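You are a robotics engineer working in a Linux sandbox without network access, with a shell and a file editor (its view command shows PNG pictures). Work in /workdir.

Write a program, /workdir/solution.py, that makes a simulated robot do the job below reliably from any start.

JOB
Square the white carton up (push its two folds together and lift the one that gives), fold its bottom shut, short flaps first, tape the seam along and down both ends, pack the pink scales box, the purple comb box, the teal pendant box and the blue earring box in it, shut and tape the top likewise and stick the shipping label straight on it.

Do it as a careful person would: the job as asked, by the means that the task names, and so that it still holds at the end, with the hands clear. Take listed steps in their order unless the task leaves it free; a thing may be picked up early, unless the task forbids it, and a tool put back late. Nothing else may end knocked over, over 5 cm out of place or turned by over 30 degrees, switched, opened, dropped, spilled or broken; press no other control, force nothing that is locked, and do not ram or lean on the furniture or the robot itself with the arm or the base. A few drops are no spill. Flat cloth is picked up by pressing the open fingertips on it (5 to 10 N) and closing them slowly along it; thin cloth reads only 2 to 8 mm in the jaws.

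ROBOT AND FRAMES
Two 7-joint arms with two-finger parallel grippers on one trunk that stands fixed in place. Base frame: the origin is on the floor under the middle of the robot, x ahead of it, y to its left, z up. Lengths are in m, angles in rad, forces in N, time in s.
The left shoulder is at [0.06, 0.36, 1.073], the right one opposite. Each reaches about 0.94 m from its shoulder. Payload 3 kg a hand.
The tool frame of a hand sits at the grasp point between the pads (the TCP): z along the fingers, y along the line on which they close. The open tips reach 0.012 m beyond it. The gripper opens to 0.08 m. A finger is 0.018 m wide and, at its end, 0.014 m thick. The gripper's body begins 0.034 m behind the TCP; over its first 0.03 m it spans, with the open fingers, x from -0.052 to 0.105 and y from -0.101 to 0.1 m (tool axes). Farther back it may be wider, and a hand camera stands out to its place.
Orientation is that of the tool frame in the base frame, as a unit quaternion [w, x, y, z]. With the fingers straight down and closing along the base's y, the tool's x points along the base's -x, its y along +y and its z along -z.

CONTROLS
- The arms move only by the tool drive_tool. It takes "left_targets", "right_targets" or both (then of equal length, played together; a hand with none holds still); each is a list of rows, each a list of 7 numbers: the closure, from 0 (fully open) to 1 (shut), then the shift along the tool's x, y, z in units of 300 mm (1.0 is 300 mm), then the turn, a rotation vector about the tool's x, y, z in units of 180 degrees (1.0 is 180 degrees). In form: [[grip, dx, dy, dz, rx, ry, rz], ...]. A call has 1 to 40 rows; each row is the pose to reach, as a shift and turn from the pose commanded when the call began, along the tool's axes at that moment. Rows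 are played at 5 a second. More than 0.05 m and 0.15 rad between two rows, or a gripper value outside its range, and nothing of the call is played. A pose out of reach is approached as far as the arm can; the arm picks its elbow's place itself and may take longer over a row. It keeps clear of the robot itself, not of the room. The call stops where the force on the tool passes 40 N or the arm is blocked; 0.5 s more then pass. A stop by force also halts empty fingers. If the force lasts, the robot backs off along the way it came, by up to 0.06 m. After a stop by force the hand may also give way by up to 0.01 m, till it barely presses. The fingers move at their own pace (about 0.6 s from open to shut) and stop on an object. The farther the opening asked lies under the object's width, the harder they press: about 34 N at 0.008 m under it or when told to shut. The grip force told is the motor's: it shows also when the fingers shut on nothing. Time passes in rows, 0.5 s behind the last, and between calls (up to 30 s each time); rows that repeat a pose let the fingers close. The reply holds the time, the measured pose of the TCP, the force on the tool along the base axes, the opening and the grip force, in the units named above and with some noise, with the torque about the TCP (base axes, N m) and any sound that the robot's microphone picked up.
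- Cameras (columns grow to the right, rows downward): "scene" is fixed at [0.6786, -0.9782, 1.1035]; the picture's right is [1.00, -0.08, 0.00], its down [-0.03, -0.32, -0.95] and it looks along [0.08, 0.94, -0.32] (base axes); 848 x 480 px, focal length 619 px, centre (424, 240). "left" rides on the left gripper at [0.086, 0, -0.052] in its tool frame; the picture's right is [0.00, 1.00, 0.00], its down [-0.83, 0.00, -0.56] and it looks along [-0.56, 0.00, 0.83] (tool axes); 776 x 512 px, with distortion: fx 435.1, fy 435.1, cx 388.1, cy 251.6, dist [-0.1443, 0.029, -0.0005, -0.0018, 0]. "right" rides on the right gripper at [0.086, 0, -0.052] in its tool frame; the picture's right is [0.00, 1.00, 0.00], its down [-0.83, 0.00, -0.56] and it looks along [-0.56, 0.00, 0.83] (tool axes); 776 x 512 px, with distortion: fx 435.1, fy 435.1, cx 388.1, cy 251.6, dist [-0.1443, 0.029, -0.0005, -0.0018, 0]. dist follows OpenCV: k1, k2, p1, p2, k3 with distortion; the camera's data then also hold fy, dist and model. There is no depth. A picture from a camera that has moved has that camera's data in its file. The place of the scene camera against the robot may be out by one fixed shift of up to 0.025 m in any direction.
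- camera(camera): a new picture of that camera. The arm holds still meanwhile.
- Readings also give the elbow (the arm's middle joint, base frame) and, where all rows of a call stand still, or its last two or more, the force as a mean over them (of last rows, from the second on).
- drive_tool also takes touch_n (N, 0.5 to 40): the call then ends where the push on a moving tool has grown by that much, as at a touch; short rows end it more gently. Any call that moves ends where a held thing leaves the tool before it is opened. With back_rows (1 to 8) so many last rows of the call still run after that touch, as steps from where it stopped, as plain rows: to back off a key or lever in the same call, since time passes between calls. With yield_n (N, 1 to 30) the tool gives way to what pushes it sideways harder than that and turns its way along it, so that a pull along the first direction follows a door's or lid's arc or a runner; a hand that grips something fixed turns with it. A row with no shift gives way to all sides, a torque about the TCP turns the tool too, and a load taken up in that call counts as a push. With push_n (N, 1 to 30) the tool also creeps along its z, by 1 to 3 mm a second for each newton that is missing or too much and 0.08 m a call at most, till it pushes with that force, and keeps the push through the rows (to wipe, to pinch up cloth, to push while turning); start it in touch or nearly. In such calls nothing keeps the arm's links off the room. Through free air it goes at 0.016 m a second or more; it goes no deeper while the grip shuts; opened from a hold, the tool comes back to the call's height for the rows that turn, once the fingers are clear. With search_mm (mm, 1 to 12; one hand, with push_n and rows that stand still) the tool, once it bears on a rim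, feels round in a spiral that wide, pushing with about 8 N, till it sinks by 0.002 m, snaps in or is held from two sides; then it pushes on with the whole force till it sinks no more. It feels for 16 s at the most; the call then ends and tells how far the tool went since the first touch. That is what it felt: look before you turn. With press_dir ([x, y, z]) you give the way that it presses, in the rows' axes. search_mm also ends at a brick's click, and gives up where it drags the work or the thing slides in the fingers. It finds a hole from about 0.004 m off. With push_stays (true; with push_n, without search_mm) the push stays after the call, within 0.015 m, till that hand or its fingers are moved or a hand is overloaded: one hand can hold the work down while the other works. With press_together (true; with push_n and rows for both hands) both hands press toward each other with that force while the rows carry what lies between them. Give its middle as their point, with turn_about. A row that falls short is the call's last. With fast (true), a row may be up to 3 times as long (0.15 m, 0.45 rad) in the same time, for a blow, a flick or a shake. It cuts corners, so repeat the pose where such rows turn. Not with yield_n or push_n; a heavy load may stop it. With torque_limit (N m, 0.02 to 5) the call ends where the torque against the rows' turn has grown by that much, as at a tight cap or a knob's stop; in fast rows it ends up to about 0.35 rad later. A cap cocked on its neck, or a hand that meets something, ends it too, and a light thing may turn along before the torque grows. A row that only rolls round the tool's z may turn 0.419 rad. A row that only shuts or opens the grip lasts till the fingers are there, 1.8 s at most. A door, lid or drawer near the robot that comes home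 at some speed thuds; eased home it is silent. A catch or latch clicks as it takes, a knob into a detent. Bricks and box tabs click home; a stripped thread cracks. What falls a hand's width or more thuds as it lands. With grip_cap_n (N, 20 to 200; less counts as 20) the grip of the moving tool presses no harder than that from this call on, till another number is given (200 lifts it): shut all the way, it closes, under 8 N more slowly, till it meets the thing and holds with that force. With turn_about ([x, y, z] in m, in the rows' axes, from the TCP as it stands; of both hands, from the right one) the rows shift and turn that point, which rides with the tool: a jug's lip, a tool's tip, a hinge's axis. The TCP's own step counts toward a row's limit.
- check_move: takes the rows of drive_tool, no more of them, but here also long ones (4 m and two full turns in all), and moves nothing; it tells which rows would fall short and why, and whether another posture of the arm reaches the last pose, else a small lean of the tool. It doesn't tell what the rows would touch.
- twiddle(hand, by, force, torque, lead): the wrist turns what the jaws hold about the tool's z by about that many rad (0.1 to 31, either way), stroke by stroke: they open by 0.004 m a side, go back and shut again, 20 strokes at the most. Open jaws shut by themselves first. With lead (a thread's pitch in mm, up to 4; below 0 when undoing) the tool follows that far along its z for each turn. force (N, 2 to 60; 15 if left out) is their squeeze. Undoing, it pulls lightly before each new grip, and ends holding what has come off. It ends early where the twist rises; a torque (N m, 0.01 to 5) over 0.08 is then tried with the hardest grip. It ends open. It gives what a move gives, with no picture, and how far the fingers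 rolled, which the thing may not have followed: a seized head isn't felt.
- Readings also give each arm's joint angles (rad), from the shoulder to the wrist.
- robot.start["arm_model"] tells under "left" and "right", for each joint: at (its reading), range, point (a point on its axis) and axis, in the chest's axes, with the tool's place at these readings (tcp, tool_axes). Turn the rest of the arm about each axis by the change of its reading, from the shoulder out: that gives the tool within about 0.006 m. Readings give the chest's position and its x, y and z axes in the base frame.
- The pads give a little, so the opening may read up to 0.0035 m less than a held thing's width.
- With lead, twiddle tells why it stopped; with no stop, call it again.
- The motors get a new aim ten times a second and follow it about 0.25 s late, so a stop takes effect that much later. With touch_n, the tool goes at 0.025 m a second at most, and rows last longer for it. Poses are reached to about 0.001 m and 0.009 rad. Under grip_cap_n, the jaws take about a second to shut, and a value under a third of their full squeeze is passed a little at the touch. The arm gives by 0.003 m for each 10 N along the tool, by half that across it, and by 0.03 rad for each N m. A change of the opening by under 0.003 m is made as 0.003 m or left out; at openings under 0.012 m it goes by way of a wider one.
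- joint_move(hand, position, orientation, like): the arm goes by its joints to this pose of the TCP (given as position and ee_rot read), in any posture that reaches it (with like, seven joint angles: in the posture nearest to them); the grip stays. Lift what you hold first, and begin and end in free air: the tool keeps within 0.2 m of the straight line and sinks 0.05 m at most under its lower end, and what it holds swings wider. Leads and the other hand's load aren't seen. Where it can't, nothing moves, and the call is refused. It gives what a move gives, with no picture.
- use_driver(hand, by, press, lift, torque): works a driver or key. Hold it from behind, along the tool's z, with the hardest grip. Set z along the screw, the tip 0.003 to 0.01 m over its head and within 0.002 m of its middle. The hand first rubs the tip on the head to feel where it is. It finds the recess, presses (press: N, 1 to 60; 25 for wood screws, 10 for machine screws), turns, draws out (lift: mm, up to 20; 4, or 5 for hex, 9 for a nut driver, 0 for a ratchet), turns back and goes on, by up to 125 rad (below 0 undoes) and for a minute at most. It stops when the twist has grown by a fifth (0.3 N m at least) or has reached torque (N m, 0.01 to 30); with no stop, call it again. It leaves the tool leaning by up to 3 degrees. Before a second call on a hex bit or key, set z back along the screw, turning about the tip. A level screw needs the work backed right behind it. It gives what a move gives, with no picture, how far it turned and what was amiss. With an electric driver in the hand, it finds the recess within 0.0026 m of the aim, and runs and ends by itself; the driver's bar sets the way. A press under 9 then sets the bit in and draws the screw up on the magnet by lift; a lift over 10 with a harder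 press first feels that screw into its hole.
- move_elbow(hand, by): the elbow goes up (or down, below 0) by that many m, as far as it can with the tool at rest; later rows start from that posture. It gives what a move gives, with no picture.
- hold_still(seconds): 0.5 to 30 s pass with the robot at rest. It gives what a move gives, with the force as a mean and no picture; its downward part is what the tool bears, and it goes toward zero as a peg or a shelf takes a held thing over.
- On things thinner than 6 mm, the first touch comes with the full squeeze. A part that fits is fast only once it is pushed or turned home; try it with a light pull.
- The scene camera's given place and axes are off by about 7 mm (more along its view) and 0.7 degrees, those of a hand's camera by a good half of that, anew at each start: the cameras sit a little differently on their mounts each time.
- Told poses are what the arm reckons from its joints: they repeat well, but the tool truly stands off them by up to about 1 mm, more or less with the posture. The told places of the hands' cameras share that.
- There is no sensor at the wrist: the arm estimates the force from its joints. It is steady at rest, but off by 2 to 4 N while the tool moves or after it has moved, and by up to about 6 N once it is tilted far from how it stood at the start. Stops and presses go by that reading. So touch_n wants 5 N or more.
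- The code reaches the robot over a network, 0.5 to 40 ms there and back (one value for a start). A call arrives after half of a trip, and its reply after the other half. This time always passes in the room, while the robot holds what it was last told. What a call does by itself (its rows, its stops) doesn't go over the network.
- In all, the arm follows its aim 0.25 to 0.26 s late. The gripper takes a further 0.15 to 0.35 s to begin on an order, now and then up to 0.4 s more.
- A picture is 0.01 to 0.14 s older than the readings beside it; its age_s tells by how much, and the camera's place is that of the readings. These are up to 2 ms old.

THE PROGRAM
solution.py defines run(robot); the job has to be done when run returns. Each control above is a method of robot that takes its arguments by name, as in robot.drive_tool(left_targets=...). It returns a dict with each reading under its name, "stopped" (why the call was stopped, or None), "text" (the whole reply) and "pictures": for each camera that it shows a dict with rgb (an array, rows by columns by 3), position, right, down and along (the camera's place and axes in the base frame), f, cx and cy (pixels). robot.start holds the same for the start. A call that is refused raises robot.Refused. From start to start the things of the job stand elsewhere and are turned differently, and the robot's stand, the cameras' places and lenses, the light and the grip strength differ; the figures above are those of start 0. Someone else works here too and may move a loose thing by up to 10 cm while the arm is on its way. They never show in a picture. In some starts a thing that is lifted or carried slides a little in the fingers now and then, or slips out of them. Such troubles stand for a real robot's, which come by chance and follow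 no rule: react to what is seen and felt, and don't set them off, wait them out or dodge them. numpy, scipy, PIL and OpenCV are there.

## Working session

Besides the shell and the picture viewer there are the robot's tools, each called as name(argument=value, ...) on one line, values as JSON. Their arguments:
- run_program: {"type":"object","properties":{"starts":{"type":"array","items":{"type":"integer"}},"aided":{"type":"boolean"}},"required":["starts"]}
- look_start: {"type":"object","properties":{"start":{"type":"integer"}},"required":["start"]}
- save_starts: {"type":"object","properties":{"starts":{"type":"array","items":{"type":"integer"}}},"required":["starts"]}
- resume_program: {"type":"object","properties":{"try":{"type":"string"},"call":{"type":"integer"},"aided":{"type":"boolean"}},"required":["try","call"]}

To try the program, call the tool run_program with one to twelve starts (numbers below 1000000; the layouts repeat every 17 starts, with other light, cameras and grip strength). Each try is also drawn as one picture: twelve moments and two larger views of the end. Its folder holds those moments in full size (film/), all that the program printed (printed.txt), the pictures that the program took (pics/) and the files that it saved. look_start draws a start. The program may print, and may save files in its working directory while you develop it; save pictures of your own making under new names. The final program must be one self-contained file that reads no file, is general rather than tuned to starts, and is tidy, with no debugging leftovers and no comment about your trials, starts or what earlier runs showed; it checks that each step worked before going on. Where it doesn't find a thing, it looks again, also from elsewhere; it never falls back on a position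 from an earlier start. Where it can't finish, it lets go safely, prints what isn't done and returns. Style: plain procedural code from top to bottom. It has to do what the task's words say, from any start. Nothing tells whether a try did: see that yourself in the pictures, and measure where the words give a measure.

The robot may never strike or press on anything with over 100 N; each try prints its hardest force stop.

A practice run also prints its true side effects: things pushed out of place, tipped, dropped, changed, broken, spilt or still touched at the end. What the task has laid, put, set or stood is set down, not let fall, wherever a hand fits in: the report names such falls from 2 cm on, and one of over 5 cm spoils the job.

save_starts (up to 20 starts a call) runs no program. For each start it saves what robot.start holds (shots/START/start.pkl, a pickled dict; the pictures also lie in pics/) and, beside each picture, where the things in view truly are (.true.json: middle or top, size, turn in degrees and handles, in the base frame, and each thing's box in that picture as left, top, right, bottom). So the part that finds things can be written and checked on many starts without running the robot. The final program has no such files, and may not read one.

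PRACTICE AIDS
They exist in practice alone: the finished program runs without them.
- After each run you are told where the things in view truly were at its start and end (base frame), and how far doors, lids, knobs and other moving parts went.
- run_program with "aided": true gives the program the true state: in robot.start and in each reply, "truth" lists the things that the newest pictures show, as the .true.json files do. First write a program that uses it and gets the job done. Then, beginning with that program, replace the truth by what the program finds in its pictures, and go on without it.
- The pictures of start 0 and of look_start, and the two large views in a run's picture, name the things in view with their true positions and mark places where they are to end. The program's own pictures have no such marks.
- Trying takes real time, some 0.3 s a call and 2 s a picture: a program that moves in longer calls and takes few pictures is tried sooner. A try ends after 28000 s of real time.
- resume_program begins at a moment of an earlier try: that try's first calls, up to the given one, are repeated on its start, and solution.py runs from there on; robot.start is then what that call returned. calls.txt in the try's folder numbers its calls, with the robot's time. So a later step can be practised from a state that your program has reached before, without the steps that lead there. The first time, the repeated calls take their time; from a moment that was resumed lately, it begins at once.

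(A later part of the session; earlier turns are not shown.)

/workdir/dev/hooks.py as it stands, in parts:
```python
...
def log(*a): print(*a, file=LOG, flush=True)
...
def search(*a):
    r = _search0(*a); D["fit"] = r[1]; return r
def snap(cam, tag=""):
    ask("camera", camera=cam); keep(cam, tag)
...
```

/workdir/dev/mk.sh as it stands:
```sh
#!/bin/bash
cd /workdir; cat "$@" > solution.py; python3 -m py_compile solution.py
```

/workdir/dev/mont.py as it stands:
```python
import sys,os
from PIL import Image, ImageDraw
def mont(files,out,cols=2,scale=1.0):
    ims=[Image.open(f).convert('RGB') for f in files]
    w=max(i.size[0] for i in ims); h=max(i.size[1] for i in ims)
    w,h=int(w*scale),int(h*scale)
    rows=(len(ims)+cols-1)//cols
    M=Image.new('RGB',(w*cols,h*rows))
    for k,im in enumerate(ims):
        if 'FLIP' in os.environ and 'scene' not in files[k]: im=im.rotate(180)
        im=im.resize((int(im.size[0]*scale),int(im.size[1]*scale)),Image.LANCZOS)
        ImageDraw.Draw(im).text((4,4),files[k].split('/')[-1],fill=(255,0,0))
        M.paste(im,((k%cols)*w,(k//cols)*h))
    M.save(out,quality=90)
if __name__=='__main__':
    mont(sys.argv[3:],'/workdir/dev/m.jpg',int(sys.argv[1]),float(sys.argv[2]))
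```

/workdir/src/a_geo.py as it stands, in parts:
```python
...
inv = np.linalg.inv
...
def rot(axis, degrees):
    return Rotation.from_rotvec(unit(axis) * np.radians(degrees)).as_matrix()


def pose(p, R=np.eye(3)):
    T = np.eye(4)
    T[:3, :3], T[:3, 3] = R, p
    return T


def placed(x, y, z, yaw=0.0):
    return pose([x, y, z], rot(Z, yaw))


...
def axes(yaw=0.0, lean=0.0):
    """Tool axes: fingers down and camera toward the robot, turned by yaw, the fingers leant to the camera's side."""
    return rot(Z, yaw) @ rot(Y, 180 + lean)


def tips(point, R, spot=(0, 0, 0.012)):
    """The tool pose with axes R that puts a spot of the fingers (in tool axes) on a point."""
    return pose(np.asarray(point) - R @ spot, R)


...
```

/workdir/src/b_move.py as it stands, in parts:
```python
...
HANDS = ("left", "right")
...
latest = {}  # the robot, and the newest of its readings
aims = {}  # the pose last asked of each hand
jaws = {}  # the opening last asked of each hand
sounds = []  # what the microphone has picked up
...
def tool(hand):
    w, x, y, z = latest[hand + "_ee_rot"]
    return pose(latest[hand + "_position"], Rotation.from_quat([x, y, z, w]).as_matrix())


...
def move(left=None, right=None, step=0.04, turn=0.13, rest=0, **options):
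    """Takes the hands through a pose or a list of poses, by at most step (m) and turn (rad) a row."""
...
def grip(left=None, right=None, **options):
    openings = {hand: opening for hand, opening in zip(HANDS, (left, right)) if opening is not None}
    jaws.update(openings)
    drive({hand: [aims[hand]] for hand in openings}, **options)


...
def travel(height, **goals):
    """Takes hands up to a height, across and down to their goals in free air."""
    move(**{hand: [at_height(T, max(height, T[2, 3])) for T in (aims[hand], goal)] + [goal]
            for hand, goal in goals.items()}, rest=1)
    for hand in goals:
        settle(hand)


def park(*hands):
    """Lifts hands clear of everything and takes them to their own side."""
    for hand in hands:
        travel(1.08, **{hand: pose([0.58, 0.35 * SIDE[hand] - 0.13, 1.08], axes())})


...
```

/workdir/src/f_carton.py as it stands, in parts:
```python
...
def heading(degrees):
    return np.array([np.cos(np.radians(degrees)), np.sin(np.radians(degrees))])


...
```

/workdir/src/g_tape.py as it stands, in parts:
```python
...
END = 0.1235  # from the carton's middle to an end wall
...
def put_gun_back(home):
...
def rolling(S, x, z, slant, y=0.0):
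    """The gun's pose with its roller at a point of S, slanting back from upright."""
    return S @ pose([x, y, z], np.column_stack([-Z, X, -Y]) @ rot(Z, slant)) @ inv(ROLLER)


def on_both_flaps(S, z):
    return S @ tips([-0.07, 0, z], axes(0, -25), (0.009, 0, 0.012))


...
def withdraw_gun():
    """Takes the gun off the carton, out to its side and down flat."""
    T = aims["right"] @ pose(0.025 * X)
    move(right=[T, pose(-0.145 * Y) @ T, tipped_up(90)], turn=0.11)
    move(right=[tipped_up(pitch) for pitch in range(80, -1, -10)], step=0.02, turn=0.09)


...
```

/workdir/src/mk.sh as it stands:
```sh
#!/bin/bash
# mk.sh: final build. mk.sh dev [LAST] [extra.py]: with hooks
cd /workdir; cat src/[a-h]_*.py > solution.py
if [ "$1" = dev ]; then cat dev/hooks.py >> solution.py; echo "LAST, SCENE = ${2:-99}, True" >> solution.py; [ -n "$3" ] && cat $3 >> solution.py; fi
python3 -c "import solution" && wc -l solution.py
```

```bash
cd /workdir; for r in 060 062 063 064; do for d in runs/${r}_*; do echo == $d; grep "   S" $d/log.txt | cut -c1-120 | head -45; done; done
```

```text
== runs/060_start8
== runs/062_start8
      S dz 0.000 da -4 d 0.012 0.9 N 0.0 0.0221 []
      S dz 0.000 da -4 d 0.014 2.8 N 1.2 0.0221 []
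      S dz 0.000 da -4 d 0.016 3.3 N 2.5 0.0221 []
      S dz 0.000 da -4 d 0.018 4.3 N 3.0 0.0221 []
      S dz 0.000 da -4 d 0.020 4.4 N 2.8 0.0221 []
      S dz 0.000 da -4 d 0.022 4.5 N 3.1 0.0224 []
      S up 4.1 N 3.2 0.0224 []
      S dz 0.010 da -4 d 0.012 0.7 N -0.3 0.0221 []
      S dz 0.010 da -4 d 0.014 2.3 N 1.2 0.0221 []
      S dz 0.010 da -4 d 0.016 4.0 N 1.9 0.0221 []
      S dz 0.010 da -4 d 0.018 4.8 N 2.5 0.0221 []
      S dz 0.010 da -4 d 0.020 5.0 N 2.7 0.0221 []
      S dz 0.010 da -4 d 0.022 5.8 N 3.2 0.0224 []
      S up 4.5 N 3.2 0.0224 []
      S dz 0.010 da 0 d 0.012 0.8 N 0.7 0.0221 []
      S dz 0.010 da 0 d 0.014 2.5 N 1.4 0.0221 []
      S dz 0.010 da 0 d 0.016 4.0 N 3.2 0.0221 []
      S dz 0.010 da 0 d 0.018 4.8 N 3.3 0.0221 []
      S dz 0.010 da 0 d 0.020 5.4 N 3.3 0.0221 []
      S dz 0.010 da 0 d 0.022 5.6 N 3.7 0.0224 []
      S up 4.9 N 3.6 0.0224 []
      S dz 0.025 da 4 d 0.012 2.0 N -0.8 0.0221 []
      S dz 0.025 da 4 d 0.014 2.4 N -1.0 0.0221 []
      S dz 0.025 da 4 d 0.016 3.7 N 0.7 0.0221 []
      S dz 0.025 da 4 d 0.018 5.0 N 1.9 0.0221 []
      S dz 0.025 da 4 d 0.020 5.1 N 2.2 0.0221 []
      S dz 0.025 da 4 d 0.022 5.1 N 2.9 0.0221 []
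      S up 4.4 N 2.7 0.0221 []
== runs/063_start8
      S dz 0.005 da -3 d 0.010 0.9 N -0.7 0.0221 []
      S dz 0.005 da -3 d 0.012 1.6 N 0.5 0.0221 []
      S dz 0.005 da -3 d 0.014 3.3 N 1.9 0.0221 []
      S dz 0.005 da -3 d 0.016 4.2 N 2.9 0.0221 []
      S dz 0.005 da -3 d 0.018 4.3 N 2.9 0.0221 []
      S dz 0.005 da -3 d 0.020 5.0 N 2.9 0.0221 []
      S up 4.1 N 3.2 0.0221 []
      S dz 0.005 da 3 d 0.010 0.7 N -0.3 0.0221 []
      S dz 0.005 da 3 d 0.012 1.4 N -0.2 0.0221 []
      S dz 0.005 da 3 d 0.014 2.9 N 2.1 0.0221 []
      S dz 0.005 da 3 d 0.016 4.0 N 2.8 0.0221 []
      S dz 0.005 da 3 d 0.018 4.7 N 3.0 0.0221 []
      S dz 0.005 da 3 d 0.020 4.9 N 3.1 0.0221 []
      S up 4.1 N 3.2 0.0224 []
      S dz 0.005 da -6 d 0.010 2.0 N 0.4 0.0221 []
      S dz 0.005 da -6 d 0.012 1.6 N 0.6 0.0221 []
      S dz 0.005 da -6 d 0.014 2.6 N 1.9 0.0221 []
      S dz 0.005 da -6 d 0.016 3.9 N 2.9 0.0221 []
      S dz 0.005 da -6 d 0.018 3.9 N 4.0 0.0221 []
      S dz 0.005 da -6 d 0.020 4.1 N 3.7 0.0221 []
      S up 3.7 N 2.8 0.0224 []
      S dz 0.005 da 6 d 0.010 1.4 N -0.9 0.0221 []
      S dz 0.005 da 6 d 0.012 2.2 N -0.7 0.0221 []
      S dz 0.005 da 6 d 0.014 2.9 N 0.7 0.0221 []
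      S dz 0.005 da 6 d 0.016 4.2 N 1.4 0.0221 []
      S dz 0.005 da 6 d 0.018 4.4 N 2.3 0.0221 []
      S dz 0.005 da 6 d 0.020 4.7 N 2.4 0.0221 []
      S up 3.7 N 2.2 0.0221 []
== runs/064_start0
      S free 0.8066 -1.9 N 0.0 34.6 []
      S d 0.0090 0.8045 -3.2 N 0.0 34.0 []
      S d 0.0100 0.8034 -2.6 N 0.1 33.9 []
      S d 0.0110 0.8024 0.2 N 0.4 34.0 []
      S d 0.0120 0.8016 -0.5 N 1.3 34.2 []
      S d 0.0130 0.8008 -0.9 N 2.3 34.1 []
      S d 0.0140 0.7999 -2.3 N 2.9 33.7 []
      S d 0.0150 0.7993 -0.7 N 3.3 34.0 []
      S d 0.0160 0.798 0.2 N 4.2 34.0 ['rip']
      S d 0.0170 0.7973 0.7 N 4.7 34.3 ['rip']
      S d 0.0180 0.7965 1.8 N 5.0 33.8 ['rip']
      S d 0.0190 0.7955 1.8 N 5.1 33.8 ['rip']
      S d 0.0200 0.7947 2.3 N 5.4 33.8 ['rip']
      S d 0.0210 0.7941 3.0 N 5.2 34.2 ['rip']
      S dz 0.0030 0.7935 1.4 N 5.3 33.8 ['rip']
      S dz 0.0060 0.7934 1.6 N 5.2 34.3 ['rip']
      S dz 0.0090 0.793 0.8 N 5.7 33.9 ['rip']
      S dz 0.0120 0.7937 0.7 N 5.4 33.8 ['rip', 'rip']
      S dz 0.0150 0.7937 2.9 N 5.1 33.8 ['rip', 'rip']
      S dz 0.0180 0.793 1.2 N 5.3 34.0 ['rip', 'rip']
      S dz 0.0210 0.7934 0.9 N 5.2 33.7 ['rip', 'rip']
      S dz 0.0240 0.7935 -0.3 N 5.1 34.3 ['rip', 'rip']
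      S dz 0.0270 0.7937 1.5 N 4.6 34.2 ['rip', 'rip']
      S dz 0.0300 0.7935 1.1 N 5.2 33.6 ['rip', 'rip']
      S dz 0.0330 0.7934 0.8 N 4.7 34.7 ['rip', 'rip', 'rip']
      S dz 0.0360 0.7935 2.3 N 4.7 34.0 ['rip', 'rip', 'rip']
      S dz 0.0390 0.7934 1.5 N 4.7 33.8 ['rip', 'rip', 'rip']
```

```bash
cd /workdir
cat > dev/x.py <<'EOF'
def run(robot):
    latest.update(robot.start, robot=robot)
    for hand in HANDS: aims[hand] = tool(hand)
    jaws.update(left=0.064, right=0); aims["left"][2,3] -= 0.003
    S = placed(0.6435, -0.1424, 0.9295, 1.4)
    hold = inv(rolling(S, END + 0.022, -0.055, 4)) @ tool("right")
    def at(x, z, slant, twist=0):
        return rolling(S, x, z, slant) @ pose(hold[:3, 3], rot(Z, twist) @ hold[:3, :3])
    def roll(*points, step=0.004):
        sounds.clear()
        move(right=[at(*point) for point in points], step=step, turn=0.05, rest=2)
        g = D["T"].get("teal tape gun"); a = None
        if g: d = np.subtract(g["handles"][0], g["centre"]); a = round(np.degrees(np.arctan2(-d[0], d[2])) - 10.5, 1)
        log("      S", np.round(points[-1], 3).tolist(), a, latest["right_contact_force"][::2], latest["right_wrist_torque"][1], latest["right_grip_width"], sounds)
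        return set(sounds)
    def on_left_flap(y, z):
        return S @ tips([0, y, z], axes(-90, -35), (0.009, 0, 0.012))
    roll((END + 0.022, -0.05, 2), step=0.02)
    x = END + 0.009
    roll((x, -0.05, 2))
    for tw in range(-3, -25, -3):
        if "rip" in roll((x, -0.05, 2, tw)): break
    tw -= 3
    for z in (-0.05, -0.035, -0.02, -0.005):
        roll((x, z, 2, tw)); tw -= 1
    roll((x, -0.005, 2, tw / 2)); roll((x, -0.005, 2, 0))
    x = END + 0.005
    roll(*[(min(x, END - 0.006 + 0.011 * heading(a)[0]), 0.011 * heading(a)[1] - 0.002, 4 + a / 8) for a in (20, 40, 60, 75, 90)])
    z = 0.007
    roll((END - 0.012, z, 15)); roll((0.07, z, 15))
    move(left=[on_both_flaps(S, 0.02), pose([0, 0.16, 0.03]) @ on_both_flaps(S, 0.02)], step=0.02)
    grip(left=0.08)
    move(left=[on_left_flap(0.12, 0.06), on_left_flap(0.062, 0.01)])
    move(left=on_left_flap(0.062, -0.008), step=0.002, rest=2)
    for x, slant in ((0, 35), (-0.06, 42), (0.003 - END, 48)): roll((x, z - 0.001, slant), step=0.006)
    roll(*[(x - END, z, 54) for x, z in ((-0.003, 0.007), (-0.008, 0.003), (-0.012, -0.003), (-0.014, -0.008))], step=0.002)
    x = -END - 0.009
    roll((x, -0.008, 56))
    for tw in range(3, 25, 3):
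        if "rip" in roll((x, -0.008, 56, tw)): break
    tw += 3
    for z in (-0.008, -0.025, -0.042, -0.06):
        roll((x, z, 56, tw)); tw += 1
    for slant in (50, 45, 40, 35, 30):
        if "snap" in roll((x, -0.06, slant, tw), step=0.008): break
    withdraw_gun(); put_gun_back(placed(0.767, -0.590, 0.769, 22)); snap("scene", "b")
    travel(1.1, left=S @ pose([-0.12, 0, 0.17], axes())); snap("left", "c")
    park("left")
    travel(1.05, right=S @ pose([0.13, -0.2, 0.0], axes(-60, 70))); snap("right", "d")
EOF
src/mk.sh dev 99 dev/x.py
```

```text
1350 solution.py
```

resume_program(try="059_start8", call=146, aided=true)

```text
start 8: the program crashed; ended at 428 s after 51 calls; force stops 0; side effects: none; picture: runs/071_start8/film.png
truly, at the start (base frame, m): white carton middle [0.718, -0.184, 0.742], turned -95.0 degrees; pink scales box middle [0.653, 0.148, 0.756], turned -100.0 degrees; white carton inside top [0.673, -0.18, 0.828], turned -95.0 degrees; purple comb box middle [0.625, 0.032, 0.752], turned 15.0 degrees; teal pendant box middle [0.729, 0.29, 0.754], turned 44.0 degrees; blue earring box middle [0.768, 0.16, 0.755], turned -94.0 degrees; shipping label middle [0.75, 0.044, 0.815], turned -97.0 degrees; label feeder middle [0.775, 0.041, 0.777], turned -97.0 degrees; white carton left bottom flap middle [0.631, -0.141, 0.749], turned to 0.0 degrees (shut 90.0, open 0.0); white carton front bottom flap middle [0.624, -0.175, 0.742], turned to 0.0 degrees (shut 90.0, open 0.0); white carton back bottom flap middle [0.609, -0.345, 0.752], turned to 0.0 degrees (shut 90.0, open 0.0); white carton right bottom flap middle [0.61, -0.38, 0.745], turned to -0.0 degrees (shut 90.0, open 0.0); white carton left wall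 middle [0.721, -0.149, 0.749], turned to 2.0 degrees (shut 90.0, open 0.0); white carton back wall middle [0.703, -0.353, 0.752], turned to 178.0 degrees (shut 90.0, open 0.0); white carton right wall middle [0.7, -0.388, 0.745], turned to 2.0 degrees (shut 90.0, open 0.0)
truly, at the end (base frame, m): white carton middle [0.642, -0.054, 0.876], turned -178.0 degrees; pink scales box middle [0.653, 0.148, 0.756], turned -100.0 degrees; white carton inside top [0.644, -0.141, 0.921], turned -178.0 degrees; purple comb box middle [0.625, 0.032, 0.752], turned 15.0 degrees; teal pendant box middle [0.729, 0.29, 0.754], turned 44.0 degrees; blue earring box middle [0.768, 0.16, 0.755], turned -94.0 degrees; shipping label middle [0.75, 0.044, 0.815], turned -97.0 degrees; teal tape gun middle [0.783, -0.586, 0.769], turned 22.0 degrees; white carton back wall middle [0.648, -0.228, 0.876], turned to 89.7 degrees (shut 90.0, open 0.0); white carton back bottom flap middle [0.647, -0.185, 0.927], turned to 90.0 degrees (shut 90.0, open 0.0); white carton front bottom flap middle [0.643, -0.097, 0.927], turned to 90.3 degrees (shut 90.0, open 0.0); white carton left bottom flap middle [0.724, -0.139, 0.923], turned to 90.0 degrees (shut 90.0, open 0.0); white carton back top flap middle [0.648, -0.227, 0.783], turned to 0.9 degrees (shut 90.0, open 0.0); white carton left wall middle [0.767, -0.138, 0.876], turned to 90.3 degrees (shut 90.0, open 0.0); white carton right bottom flap middle [0.566, -0.143, 0.923], turned to 90.0 degrees (shut 90.0, open 0.0); label feeder middle [0.775, 0.041, 0.777], turned -97.0 degrees
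truly, parts that move: white carton left bottom flap turns from 90 (shut) to 0 (open) degrees: 0 at the start, 0 to 90 on the way, 90 at the end; white carton front bottom flap turns from 90 (shut) to 0 (open) degrees: 0 at the start, 0 to 90.3 on the way, 90.3 at the end; white carton back bottom flap turns from 90 (shut) to 0 (open) degrees: 0 at the start, 0 to 90 on the way, 90 at the end; white carton right bottom flap turns from 90 (shut) to 0 (open) degrees: -0 at the start, -0 to 90 on the way, 90 at the end; white carton left wall turns from 90 (shut) to 0 (open) degrees: 2 at the start, 2 to 90.5 on the way, 90.3 at the end; white carton back wall turns from 90 (shut) to 0 (open) degrees: 178 at the start, 89.5 to 178 on the way, 89.7 at the end; white carton right wall turns from 90 (shut) to 0 (open) degrees: 2 at the start, 2 to 90.5 on the way, 90.3 at the end; white carton right top flap turns from 90 (shut) to 0 (open) degrees: 0 at the start, 0 to 0 on the way, 0 at the end
Traceback (most recent call last):
  File "solution.py", line 1350, in run
    travel(1.05, right=S @ pose([0.13, -0.2, 0.0], axes(-60, 70))); snap("right", "d")
    ~~~~~~^^^^^^^^^^^^^^^^^^^^^^^^^^^^^^^^^^^^^^^^^^^^^^^^^^^^^^^^
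  File "solution.py", line 192, in travel
    move(**{hand: [at_height(T, max(height, T[2, 3])) for T in (aims[hand], goal)] + [goal]
    ~~~~^^^^^^^^^^^^^^^^^^^^^^^^^^^^^^^^^^^^^^^^^^^^^^^^^^^^^^^^^^^^^^^^^^^^^^^^^^^^^^^^^^^
  File "solution.py", line 159, in move
    return drive({hand: path + path[-1:] * rest for hand, path in paths.items()}, **options)
  File "solution.py", line 145, in drive
    raise Trouble(f"the arm stopped: {stop or 'a pose is out of reach'}")
<run_path>.Trouble: the arm stopped: a pose is out of reach
```

```bash
cd /workdir; grep "   S" runs/071_start8/log.txt | cut -c1-200; cd runs/071_start8; python3 ../../dev/mont.py 2 0.8 v001*.png v002*.png; cp dev/m.jpg /workdir/dev/m.jpg 2>/dev/null; ls
```

```text
      S [0.146, -0.05, 2.0] 2.2 [-0.3, -4.1] 0.29 0.0221 []
      S [0.132, -0.05, 2.0] 2.2 [2.0, -3.5] 0.16 0.0221 []
      S [0.132, -0.05, 2.0, -3.0] 2.2 [4.7, -4.4] -0.37 0.0224 []
      S [0.132, -0.05, 2.0, -6.0] 1.8 [5.7, -4.8] -0.39 0.0234 ['rip']
      S [0.132, -0.05, 2.0, -9.0] 1.8 [5.0, -5.7] -0.45 0.0244 []
      S [0.132, -0.035, 2.0, -10.0] 1.6 [3.7, -6.1] -0.4 0.0248 ['rip']
      S [0.132, -0.02, 2.0, -11.0] 2.2 [5.4, -4.8] -0.54 0.0251 ['rip']
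      S [0.132, -0.005, 2.0, -12.0] 1.6 [4.4, -4.8] -0.57 0.0254 []
      S [0.132, -0.005, 2.0, -6.5] 2.2 [1.7, -5.6] -0.04 0.0241 []
      S [0.132, -0.005, 2.0, 0.0] 2.2 [1.4, -4.9] 0.22 0.0221 []
      S [0.118, 0.009, 15.25] 17.1 [5.2, -2.2] -0.35 0.0221 ['rip']
      S [0.112, 0.007, 15.0] 19.0 [4.8, -1.6] -0.44 0.0224 []
      S [0.07, 0.007, 15.0] 23.4 [1.9, 3.6] -0.12 0.0244 []
      S [0.0, 0.006, 35.0] 38.8 [0.3, 0.2] 0.07 0.0231 ['rip', 'rip', 'rip', 'rip']
      S [-0.06, 0.006, 42.0] 45.6 [0.6, 0.4] 0.09 0.0231 ['rip', 'rip']
      S [-0.12, 0.006, 48.0] 51.3 [0.4, -2.2] -0.01 0.0228 ['rip', 'rip']
      S [-0.138, -0.008, 54.0] 61.1 [0.1, 4.8] -0.54 0.0238 []
      S [-0.132, -0.008, 56.0] 63.0 [0.4, 4.4] -0.55 0.0238 []
      S [-0.132, -0.008, 56.0, 3.0] 64.1 [-0.1, 0.0] -0.1 0.0234 []
      S [-0.132, -0.008, 56.0, 6.0] 63.7 [1.1, -0.4] -0.04 0.0224 []
      S [-0.132, -0.008, 56.0, 9.0] 64.1 [0.3, -3.9] 0.46 0.0221 []
      S [-0.132, -0.008, 56.0, 12.0] 67.4 [0.6, -4.0] 0.53 0.0221 []
      S [-0.132, -0.008, 56.0, 15.0] 69.8 [1.2, -4.2] 0.54 0.0221 []
      S [-0.132, -0.008, 56.0, 18.0] 72.9 [1.0, -4.1] 0.61 0.0221 []
      S [-0.132, -0.008, 56.0, 21.0] 75.9 [0.4, -4.7] 0.58 0.0221 []
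      S [-0.132, -0.008, 56.0, 24.0] 79.5 [0.6, -4.1] 0.55 0.0221 ['snap']
      S [-0.132, -0.008, 56.0, 27.0] 81.9 [0.6, -3.6] 0.5 0.0221 []
      S [-0.132, -0.025, 56.0, 28.0] 83.7 [1.5, -3.0] 0.62 0.0221 []
      S [-0.132, -0.042, 56.0, 29.0] 84.9 [0.5, -3.0] 0.58 0.0221 []
      S [-0.132, -0.06, 56.0, 30.0] 86.1 [0.8, -3.7] 0.55 0.0221 []
      S [-0.132, -0.06, 50.0, 31.0] 81.3 [-0.3, -3.9] 0.49 0.0221 []
      S [-0.132, -0.06, 45.0, 31.0] 75.9 [0.0, -3.9] 0.58 0.0221 []
      S [-0.132, -0.06, 40.0, 31.0] 71.0 [0.4, -4.0] 0.49 0.0221 []
      S [-0.132, -0.06, 35.0, 31.0] 67.4 [-0.5, 0.6] -0.17 0.0221 ['rip']
      S [-0.132, -0.06, 30.0, 31.0] 64.9 [-1.4, 2.6] -0.48 0.0224 ['rip']
calls.txt
ck.pkl
film
film.png
log.txt
pics
printed.txt
solution.py
v001_scene_b.json
v001_scene_b.png
v002_left_c.json
v002_left_c.png
```

View /workdir/dev/m.jpg

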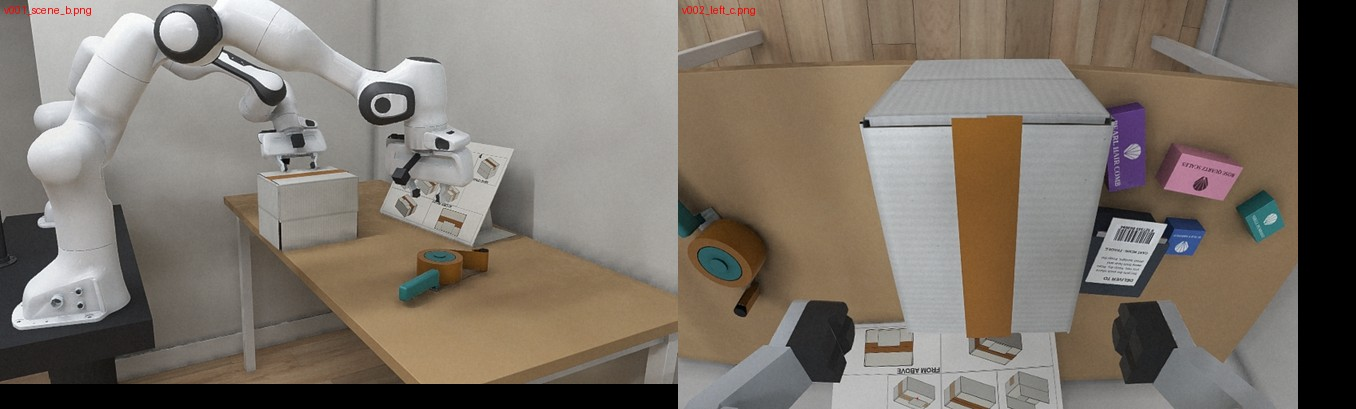

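```bash
cd /workdir; python3 - <<'EOF'
import re, numpy as np
L=open('runs/071_start8/log.txt').read().split('\n')
tcp=None; gun=None
for l in L:
    m=re.search(r' r\[(-?\d+), (-?\d+), (-?\d+)\]',l)
    if m: tcp=np.array([int(v) for v in m.groups()])
    m=re.search(r'gun\[([-.\d]+) ([-.\d]+) ([-.\d]+)\]',l)
    if m: gun=np.array([float(v) for v in m.groups()])*1000
    if l.startswith('      S') and gun is not None:
        a=np.radians(float(l.split('] ')[1].split()[0])); d=gun-tcp
        ax=np.array([np.sin(a),0,-np.cos(a)]); ay=np.array([np.cos(a),0,np.sin(a)])
        print(l[7:40].ljust(34), 'along %.1f across %.1f y %.1f'%(d@ax,d@ay,d[1]))
EOF
```

```text
 [0.146, -0.05, 2.0] 2.2 [-0.3, -  along 51.7 across 18.0 y 3.0
 [0.132, -0.05, 2.0] 2.2 [2.0, -3  along 51.7 across 18.0 y 3.0
 [0.132, -0.05, 2.0, -3.0] 2.2 [4  along 51.7 across 17.0 y 3.0
 [0.132, -0.05, 2.0, -6.0] 1.8 [5  along 51.6 across 17.4 y 3.0
 [0.132, -0.05, 2.0, -9.0] 1.8 [5  along 52.6 across 17.4 y 3.0
 [0.132, -0.035, 2.0, -10.0] 1.6   along 53.5 across 17.5 y 3.0
 [0.132, -0.02, 2.0, -11.0] 2.2 [  along 53.7 across 17.0 y 3.0
 [0.132, -0.005, 2.0, -12.0] 1.6   along 53.5 across 17.5 y 3.0
 [0.132, -0.005, 2.0, -6.5] 2.2 [  along 54.7 across 16.9 y 3.0
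 [0.132, -0.005, 2.0, 0.0] 2.2 [1  along 55.7 across 17.9 y 3.0
 [0.118, 0.009, 15.25] 17.1 [5.2,  along 55.6 across 17.4 y 3.0
 [0.112, 0.007, 15.0] 19.0 [4.8,   along 55.5 across 16.8 y 3.0
 [0.07, 0.007, 15.0] 23.4 [1.9, 3  along 57.3 across 16.6 y 3.0
 [0.0, 0.006, 35.0] 38.8 [0.3, 0.  along 57.2 across 16.9 y 4.0
 [-0.06, 0.006, 42.0] 45.6 [0.6,   along 57.5 across 17.1 y 4.0
 [-0.12, 0.006, 48.0] 51.3 [0.4,   along 57.5 across 17.8 y 4.0
 [-0.138, -0.008, 54.0] 61.1 [0.1  along 57.1 across 16.6 y 4.0
 [-0.132, -0.008, 56.0] 63.0 [0.4  along 56.2 across 17.4 y 4.0
 [-0.132, -0.008, 56.0, 3.0] 64.1  along 57.4 across 16.8 y 4.0
 [-0.132, -0.008, 56.0, 6.0] 63.7  along 58.7 across 16.7 y 4.0
 [-0.132, -0.008, 56.0, 9.0] 64.1  along 58.3 across 17.2 y 3.0
 [-0.132, -0.008, 56.0, 12.0] 67.  along 57.7 across 17.5 y 4.0
 [-0.132, -0.008, 56.0, 15.0] 69.  along 58.6 across 17.3 y 4.0
 [-0.132, -0.008, 56.0, 18.0] 72.  along 58.6 across 17.0 y 4.0
 [-0.132, -0.008, 56.0, 21.0] 75.  along 58.4 across 17.8 y 4.0
 [-0.132, -0.008, 56.0, 24.0] 79.  along 57.9 across 16.8 y 3.0
 [-0.132, -0.008, 56.0, 27.0] 81.  along 58.1 across 17.4 y 4.0
 [-0.132, -0.025, 56.0, 28.0] 83.  along 58.5 across 16.5 y 3.0
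 [-0.132, -0.042, 56.0, 29.0] 84.  along 58.7 across 17.3 y 4.0
 [-0.132, -0.06, 56.0, 30.0] 86.1  along 59.0 across 17.1 y 3.0
 [-0.132, -0.06, 50.0, 31.0] 81.3  along 59.1 across 17.1 y 4.0
 [-0.132, -0.06, 45.0, 31.0] 75.9  along 58.4 across 17.8 y 3.0
 [-0.132, -0.06, 40.0, 31.0] 71.0  along 58.7 across 17.0 y 3.0
 [-0.132, -0.06, 35.0, 31.0] 67.4  along 58.1 across 16.6 y 4.0
 [-0.132, -0.06, 30.0, 31.0] 64.9  along 58.2 across 17.3 y 3.0
```

```bash
cd /workdir; grep -H "   handle" runs/05[89]*/log.txt | cut -c6-150; grep -A14 "lay_tape/roll\|bear/roll" runs/059_start0/log.txt | grep -v "^     =" | cut -c1-130 | head -80
```

```text
059_start0/log.txt:   handle [-1.  0. -7.] 0.14 plate 20 [-46.  17.   5.]
059_start0/log.txt:   handle [-1.  0. -8.] 0.127 plate 12 [-46.  17.   4.]
059_start0/log.txt:   handle [-1.  0. -6.] 0.148 plate 15 [-45.  17.   5.]
059_start0/log.txt:   handle [-1.  0. -7.] 0.133 plate 11 [-45.  18.   5.]
059_start11/log.txt:   handle [ -1.   0. -10.] 0.135 plate 16 [-49.  18.   6.]
059_start3/log.txt:   handle [ -2.   0. -17.] 0.125 plate 15 [-47.  17.   5.]
059_start3/log.txt:   handle [ -2.   0. -10.] 0.223 plate 19 [-48.  18.  18.]
059_start6/log.txt:   handle [ -2.   0. -19.] 0.109 plate 6 [-44.  19.   5.]
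059_start6/log.txt:   handle [ -2.   0. -18.] 0.124 plate 7 [-46.  18.   4.]
059_start6/log.txt:   handle [ -2.   0. -18.] 0.115 plate 10 [-45.  18.   6.]
059_start6/log.txt:   handle [ -2.   0. -17.] 0.128 plate 6 [-46.  17.   5.]
059_start8/log.txt:   handle [-1.  0. -8.] 0.126 plate 14 [-47.  17.   7.]
059_start8/log.txt:   handle [-1.  0. -8.] 0.131 plate 14 [-47.  17.   6.]
059_start8/log.txt:   handle [-1.  0. -3.] 0.25 plate 21 [-49.  18.  15.]
059_start8/log.txt:   handle [-1.  0. -8.] 0.133 plate 14 [-47.  16.   6.]
059_start8/log.txt:   handle [-1.  0. -3.] 0.249 plate 22 [-50.  17.  16.]
129 t276 lay_tape/roll:1005 r[813, -140, 1070] F[-2, -1, -6] w22 e-37,122
130 t278 bear/roll:1005 r[799, -140, 1071] F[0, -2, -7] w22 e-37,123
131 t280 bear/roll:1005 r[798, -141, 1071] F[1, 1, -9] w22 e-37,123 heard: rip
132 t281 bear/roll:1005 r[796, -141, 1071] F[1, -1, -8] w22 e-37,124
133 t282 bear/roll:1005 r[795, -141, 1071] F[1, 0, -5] w22 e-37,124
134 t283 bear/roll:1005 r[792, -141, 1071] F[4, 2, -6] w22 e-37,124
135 t286 lay_tape/roll:1005 r[793, -141, 1117] F[0, 0, -4] w22 e-37,126 heard: rip, rip
136 t290 lay_tape/roll:1005 r[743, -143, 1133] F[1, -1, -2] w22 e-38,131 heard: rip
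137 t291 bear/roll:1005 r[743, -143, 1133] F[1, -1, -2] w22 e-38,131
138 t292 bear/roll:1005 r[743, -142, 1132] F[0, -2, 0] w22 e-38,131
139 t296 lay_tape/roll:1005 r[701, -143, 1132] F[-1, 0, 1] w22 e-37,133 heard: rip, rip
140 t298 tape_seam/lay_tape:1029 l[579, 15, 994] F[-2, -2, 0] w64 e16,133
141 t300 lay_tape/grip:168 l[579, 15, 994] F[-1, -2, 0] w80 e16,133
142 t304 tape_seam/lay_tape:1031 l[645, -82, 955] F[-3, 1, 1] w80 e19,129
143 t307 tape_seam/lay_tape:1032 l[644, -83, 943] F[-7, 0, 13] w79 e19,128
144 t312 lay_tape/roll:1005 r[566, -145, 1114] F[-4, -2, 0] w22 e-36,139 heard: rip, rip, rip
145 t314 bear/roll:1005 r[566, -145, 1114] F[-3, -1, -1] w22 e-36,139
146 t317 lay_tape/roll:1005 r[485, -147, 1103] F[-4, 0, -2] w22 e-35,140 heard: rip, rip
147 t318 bear/roll:1005 r[485, -147, 1103] F[-4, 0, -2] w22 e-35,140
148 t320 bear/roll:1005 r[485, -146, 1102] F[-3, 0, -1] w22 e-35,140
149 t323 lay_tape/roll:1005 r[408, -149, 1090] F[-3, -2, -1] w22 e-34,140 heard: rip, rip
150 t329 lay_tape/roll:1005 r[375, -149, 1062] F[-2, -2, -7] w22 e-33,139
151 t330 bear/roll:1005 r[378, -148, 1058] F[-7, 0, -8] w22 e-34,140 heard: rip
152 t334 lay_tape/roll:1005 r[378, -149, 1005] F[-6, 0, -8] w22 e-34,140 heard: rip, rip
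153 t336 lay_tape/roll:1005 r[404, -148, 1029] F[-4, -3, -7] w22 e-34,140
154 t337 lay_tape/roll:1005 r[418, -148, 1038] F[-7, -1, -6] w22 e-35,140 heard: snap
155 t341 tape_seam/withdraw_gun:993 r[724, -435, 963] F[-4, 1, -9] w22 e-48,120
156 t347 tape_seam/withdraw_gun:994 r[715, -436, 790] F[0, -2, -5] w22 e-30,124
157 t353 tape_seam/put_gun_back:951 r[810, -572, 794] F[-2, -1, -6] w22 e-44,116
158 t357 tape_seam/put_gun_back:952 r[810, -572, 768] F[-2, 0, -5] w22 e-44,114 TOUCH
159 t358 put_gun_back/grip:168 r[810, -573, 768] F[-2, 1, -2] w50 e-44,114
160 t360 tape_seam/put_gun_back:955 r[812, -572, 969] F[-2, 0, -2] w50 e-43,123
161 t365 park/travel:187 l[581, 221, 1086] F[-1, 0, 1] w80 e35,139
162 t366 travel/settle:176 l[580, 220, 1080] F[-1, -2, 2] w80 e35,139
--
378 t811 lay_tape/roll:1005 r[808, -136, 987] F[-4, 0, -7] w22 e-38,118
379 t813 bear/roll:1005 r[795, -136, 988] F[-1, 0, -8] w22 e-39,120 heard: rip
380 t814 bear/roll:1005 r[793, -136, 988] F[1, 1, -7] w22 e-39,120
381 t816 bear/roll:1005 r[792, -136, 988] F[2, 0, -6] w22 e-39,120
382 t819 lay_tape/roll:1005 r[791, -137, 1035] F[-1, -1, -7] w22 e-39,123 heard: rip, rip
383 t823 lay_tape/roll:1005 r[742, -137, 1049] F[0, -2, -1] w22 e-39,128 heard: rip
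384 t824 bear/roll:1005 r[738, -137, 1049] F[-2, -2, -1] w22 e-39,128
385 t827 lay_tape/roll:1005 r[696, -138, 1048] F[-2, 0, 1] w22 e-39,131 heard: rip, rip
386 t830 tape_seam/lay_tape:1029 l[574, 20, 910] F[-2, -2, 1] w64 e18,133
387 t831 lay_tape/grip:168 l[574, 19, 910] F[0, -2, 0] w80 e18,133
388 t836 tape_seam/lay_tape:1031 l[641, -79, 872] F[-2, 0, 0] w80 e25,126
389 t839 tape_seam/lay_tape:1032 l[640, -79, 859] F[-6, 1, 11] w80 e25,125
390 t844 lay_tape/roll:1005 r[561, -140, 1031] F[-1, -2, -4] w22 e-38,137 heard: rip, rip, rip, rip
391 t845 bear/roll:1005 r[561, -140, 1031] F[-1, -2, -4] w22 e-38,137
392 t846 bear/roll:1005 r[561, -139, 1031] F[-2, -1, 2] w22 e-38,137 heard: rip
393 t850 lay_tape/roll:1005 r[480, -141, 1019] F[-4, 1, 0] w22 e-36,139 heard: rip, rip
394 t851 bear/roll:1005 r[480, -141, 1019] F[-4, 1, 0] w22 e-36,139
395 t855 lay_tape/roll:1005 r[402, -142, 1007] F[-7, -2, -3] w22 e-34,140 heard: rip, rip
396 t861 lay_tape/roll:1005 r[370, -142, 978] F[-5, -1, -8] w22 e-34,140
397 t862 bear/roll:1005 r[373, -142, 974] F[-8, -1, -8] w22 e-34,140 heard: rip
398 t863 bear/roll:1005 r[374, -142, 972] F[-8, -2, -7] w22 e-34,140
399 t864 bear/roll:1005 r[376, -142, 973] F[-9, -1, -8] w22 e-34,140
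400 t866 bear/roll:1005 r[378, -142, 973] F[-10, -2, -8] w22 e-34,140
401 t869 lay_tape/roll:1005 r[378, -141, 921] F[-8, -1, -7] w22 e-37,138 heard: rip, rip, snap, rip
402 t871 lay_tape/roll:1005 r[405, -142, 945] F[-4, -1, -7] w22 e-36,138
403 t872 lay_tape/roll:1005 r[418, -142, 954] F[-6, -2, -8] w22 e-36,138 heard: snap
404 t876 tape_seam/withdraw_gun:993 r[723, -434, 963] F[-3, 2, -7] w22 e-50,120
405 t882 tape_seam/withdraw_gun:994 r[715, -436, 791] F[0, -2, -4] w22 e-33,125
406 t887 tape_seam/put_gun_back:951 r[812, -573, 796] F[-2, 0, -6] w22 e-46,116
407 t891 tape_seam/put_gun_back:952 r[812, -573, 769] F[2, 0, -4] w22 e-46,114 TOUCH
408 t892 put_gun_back/grip:168 r[812, -573, 769] F[-2, 1, -4] w50 e-46,114
409 t894 tape_seam/put_gun_back:955 r[813, -573, 968] F[-1, 1, -4] w50 e-45,123
410 t900 park/travel:187 l[580, 220, 1086] F[0, -2, -1] w80 e34,139
```

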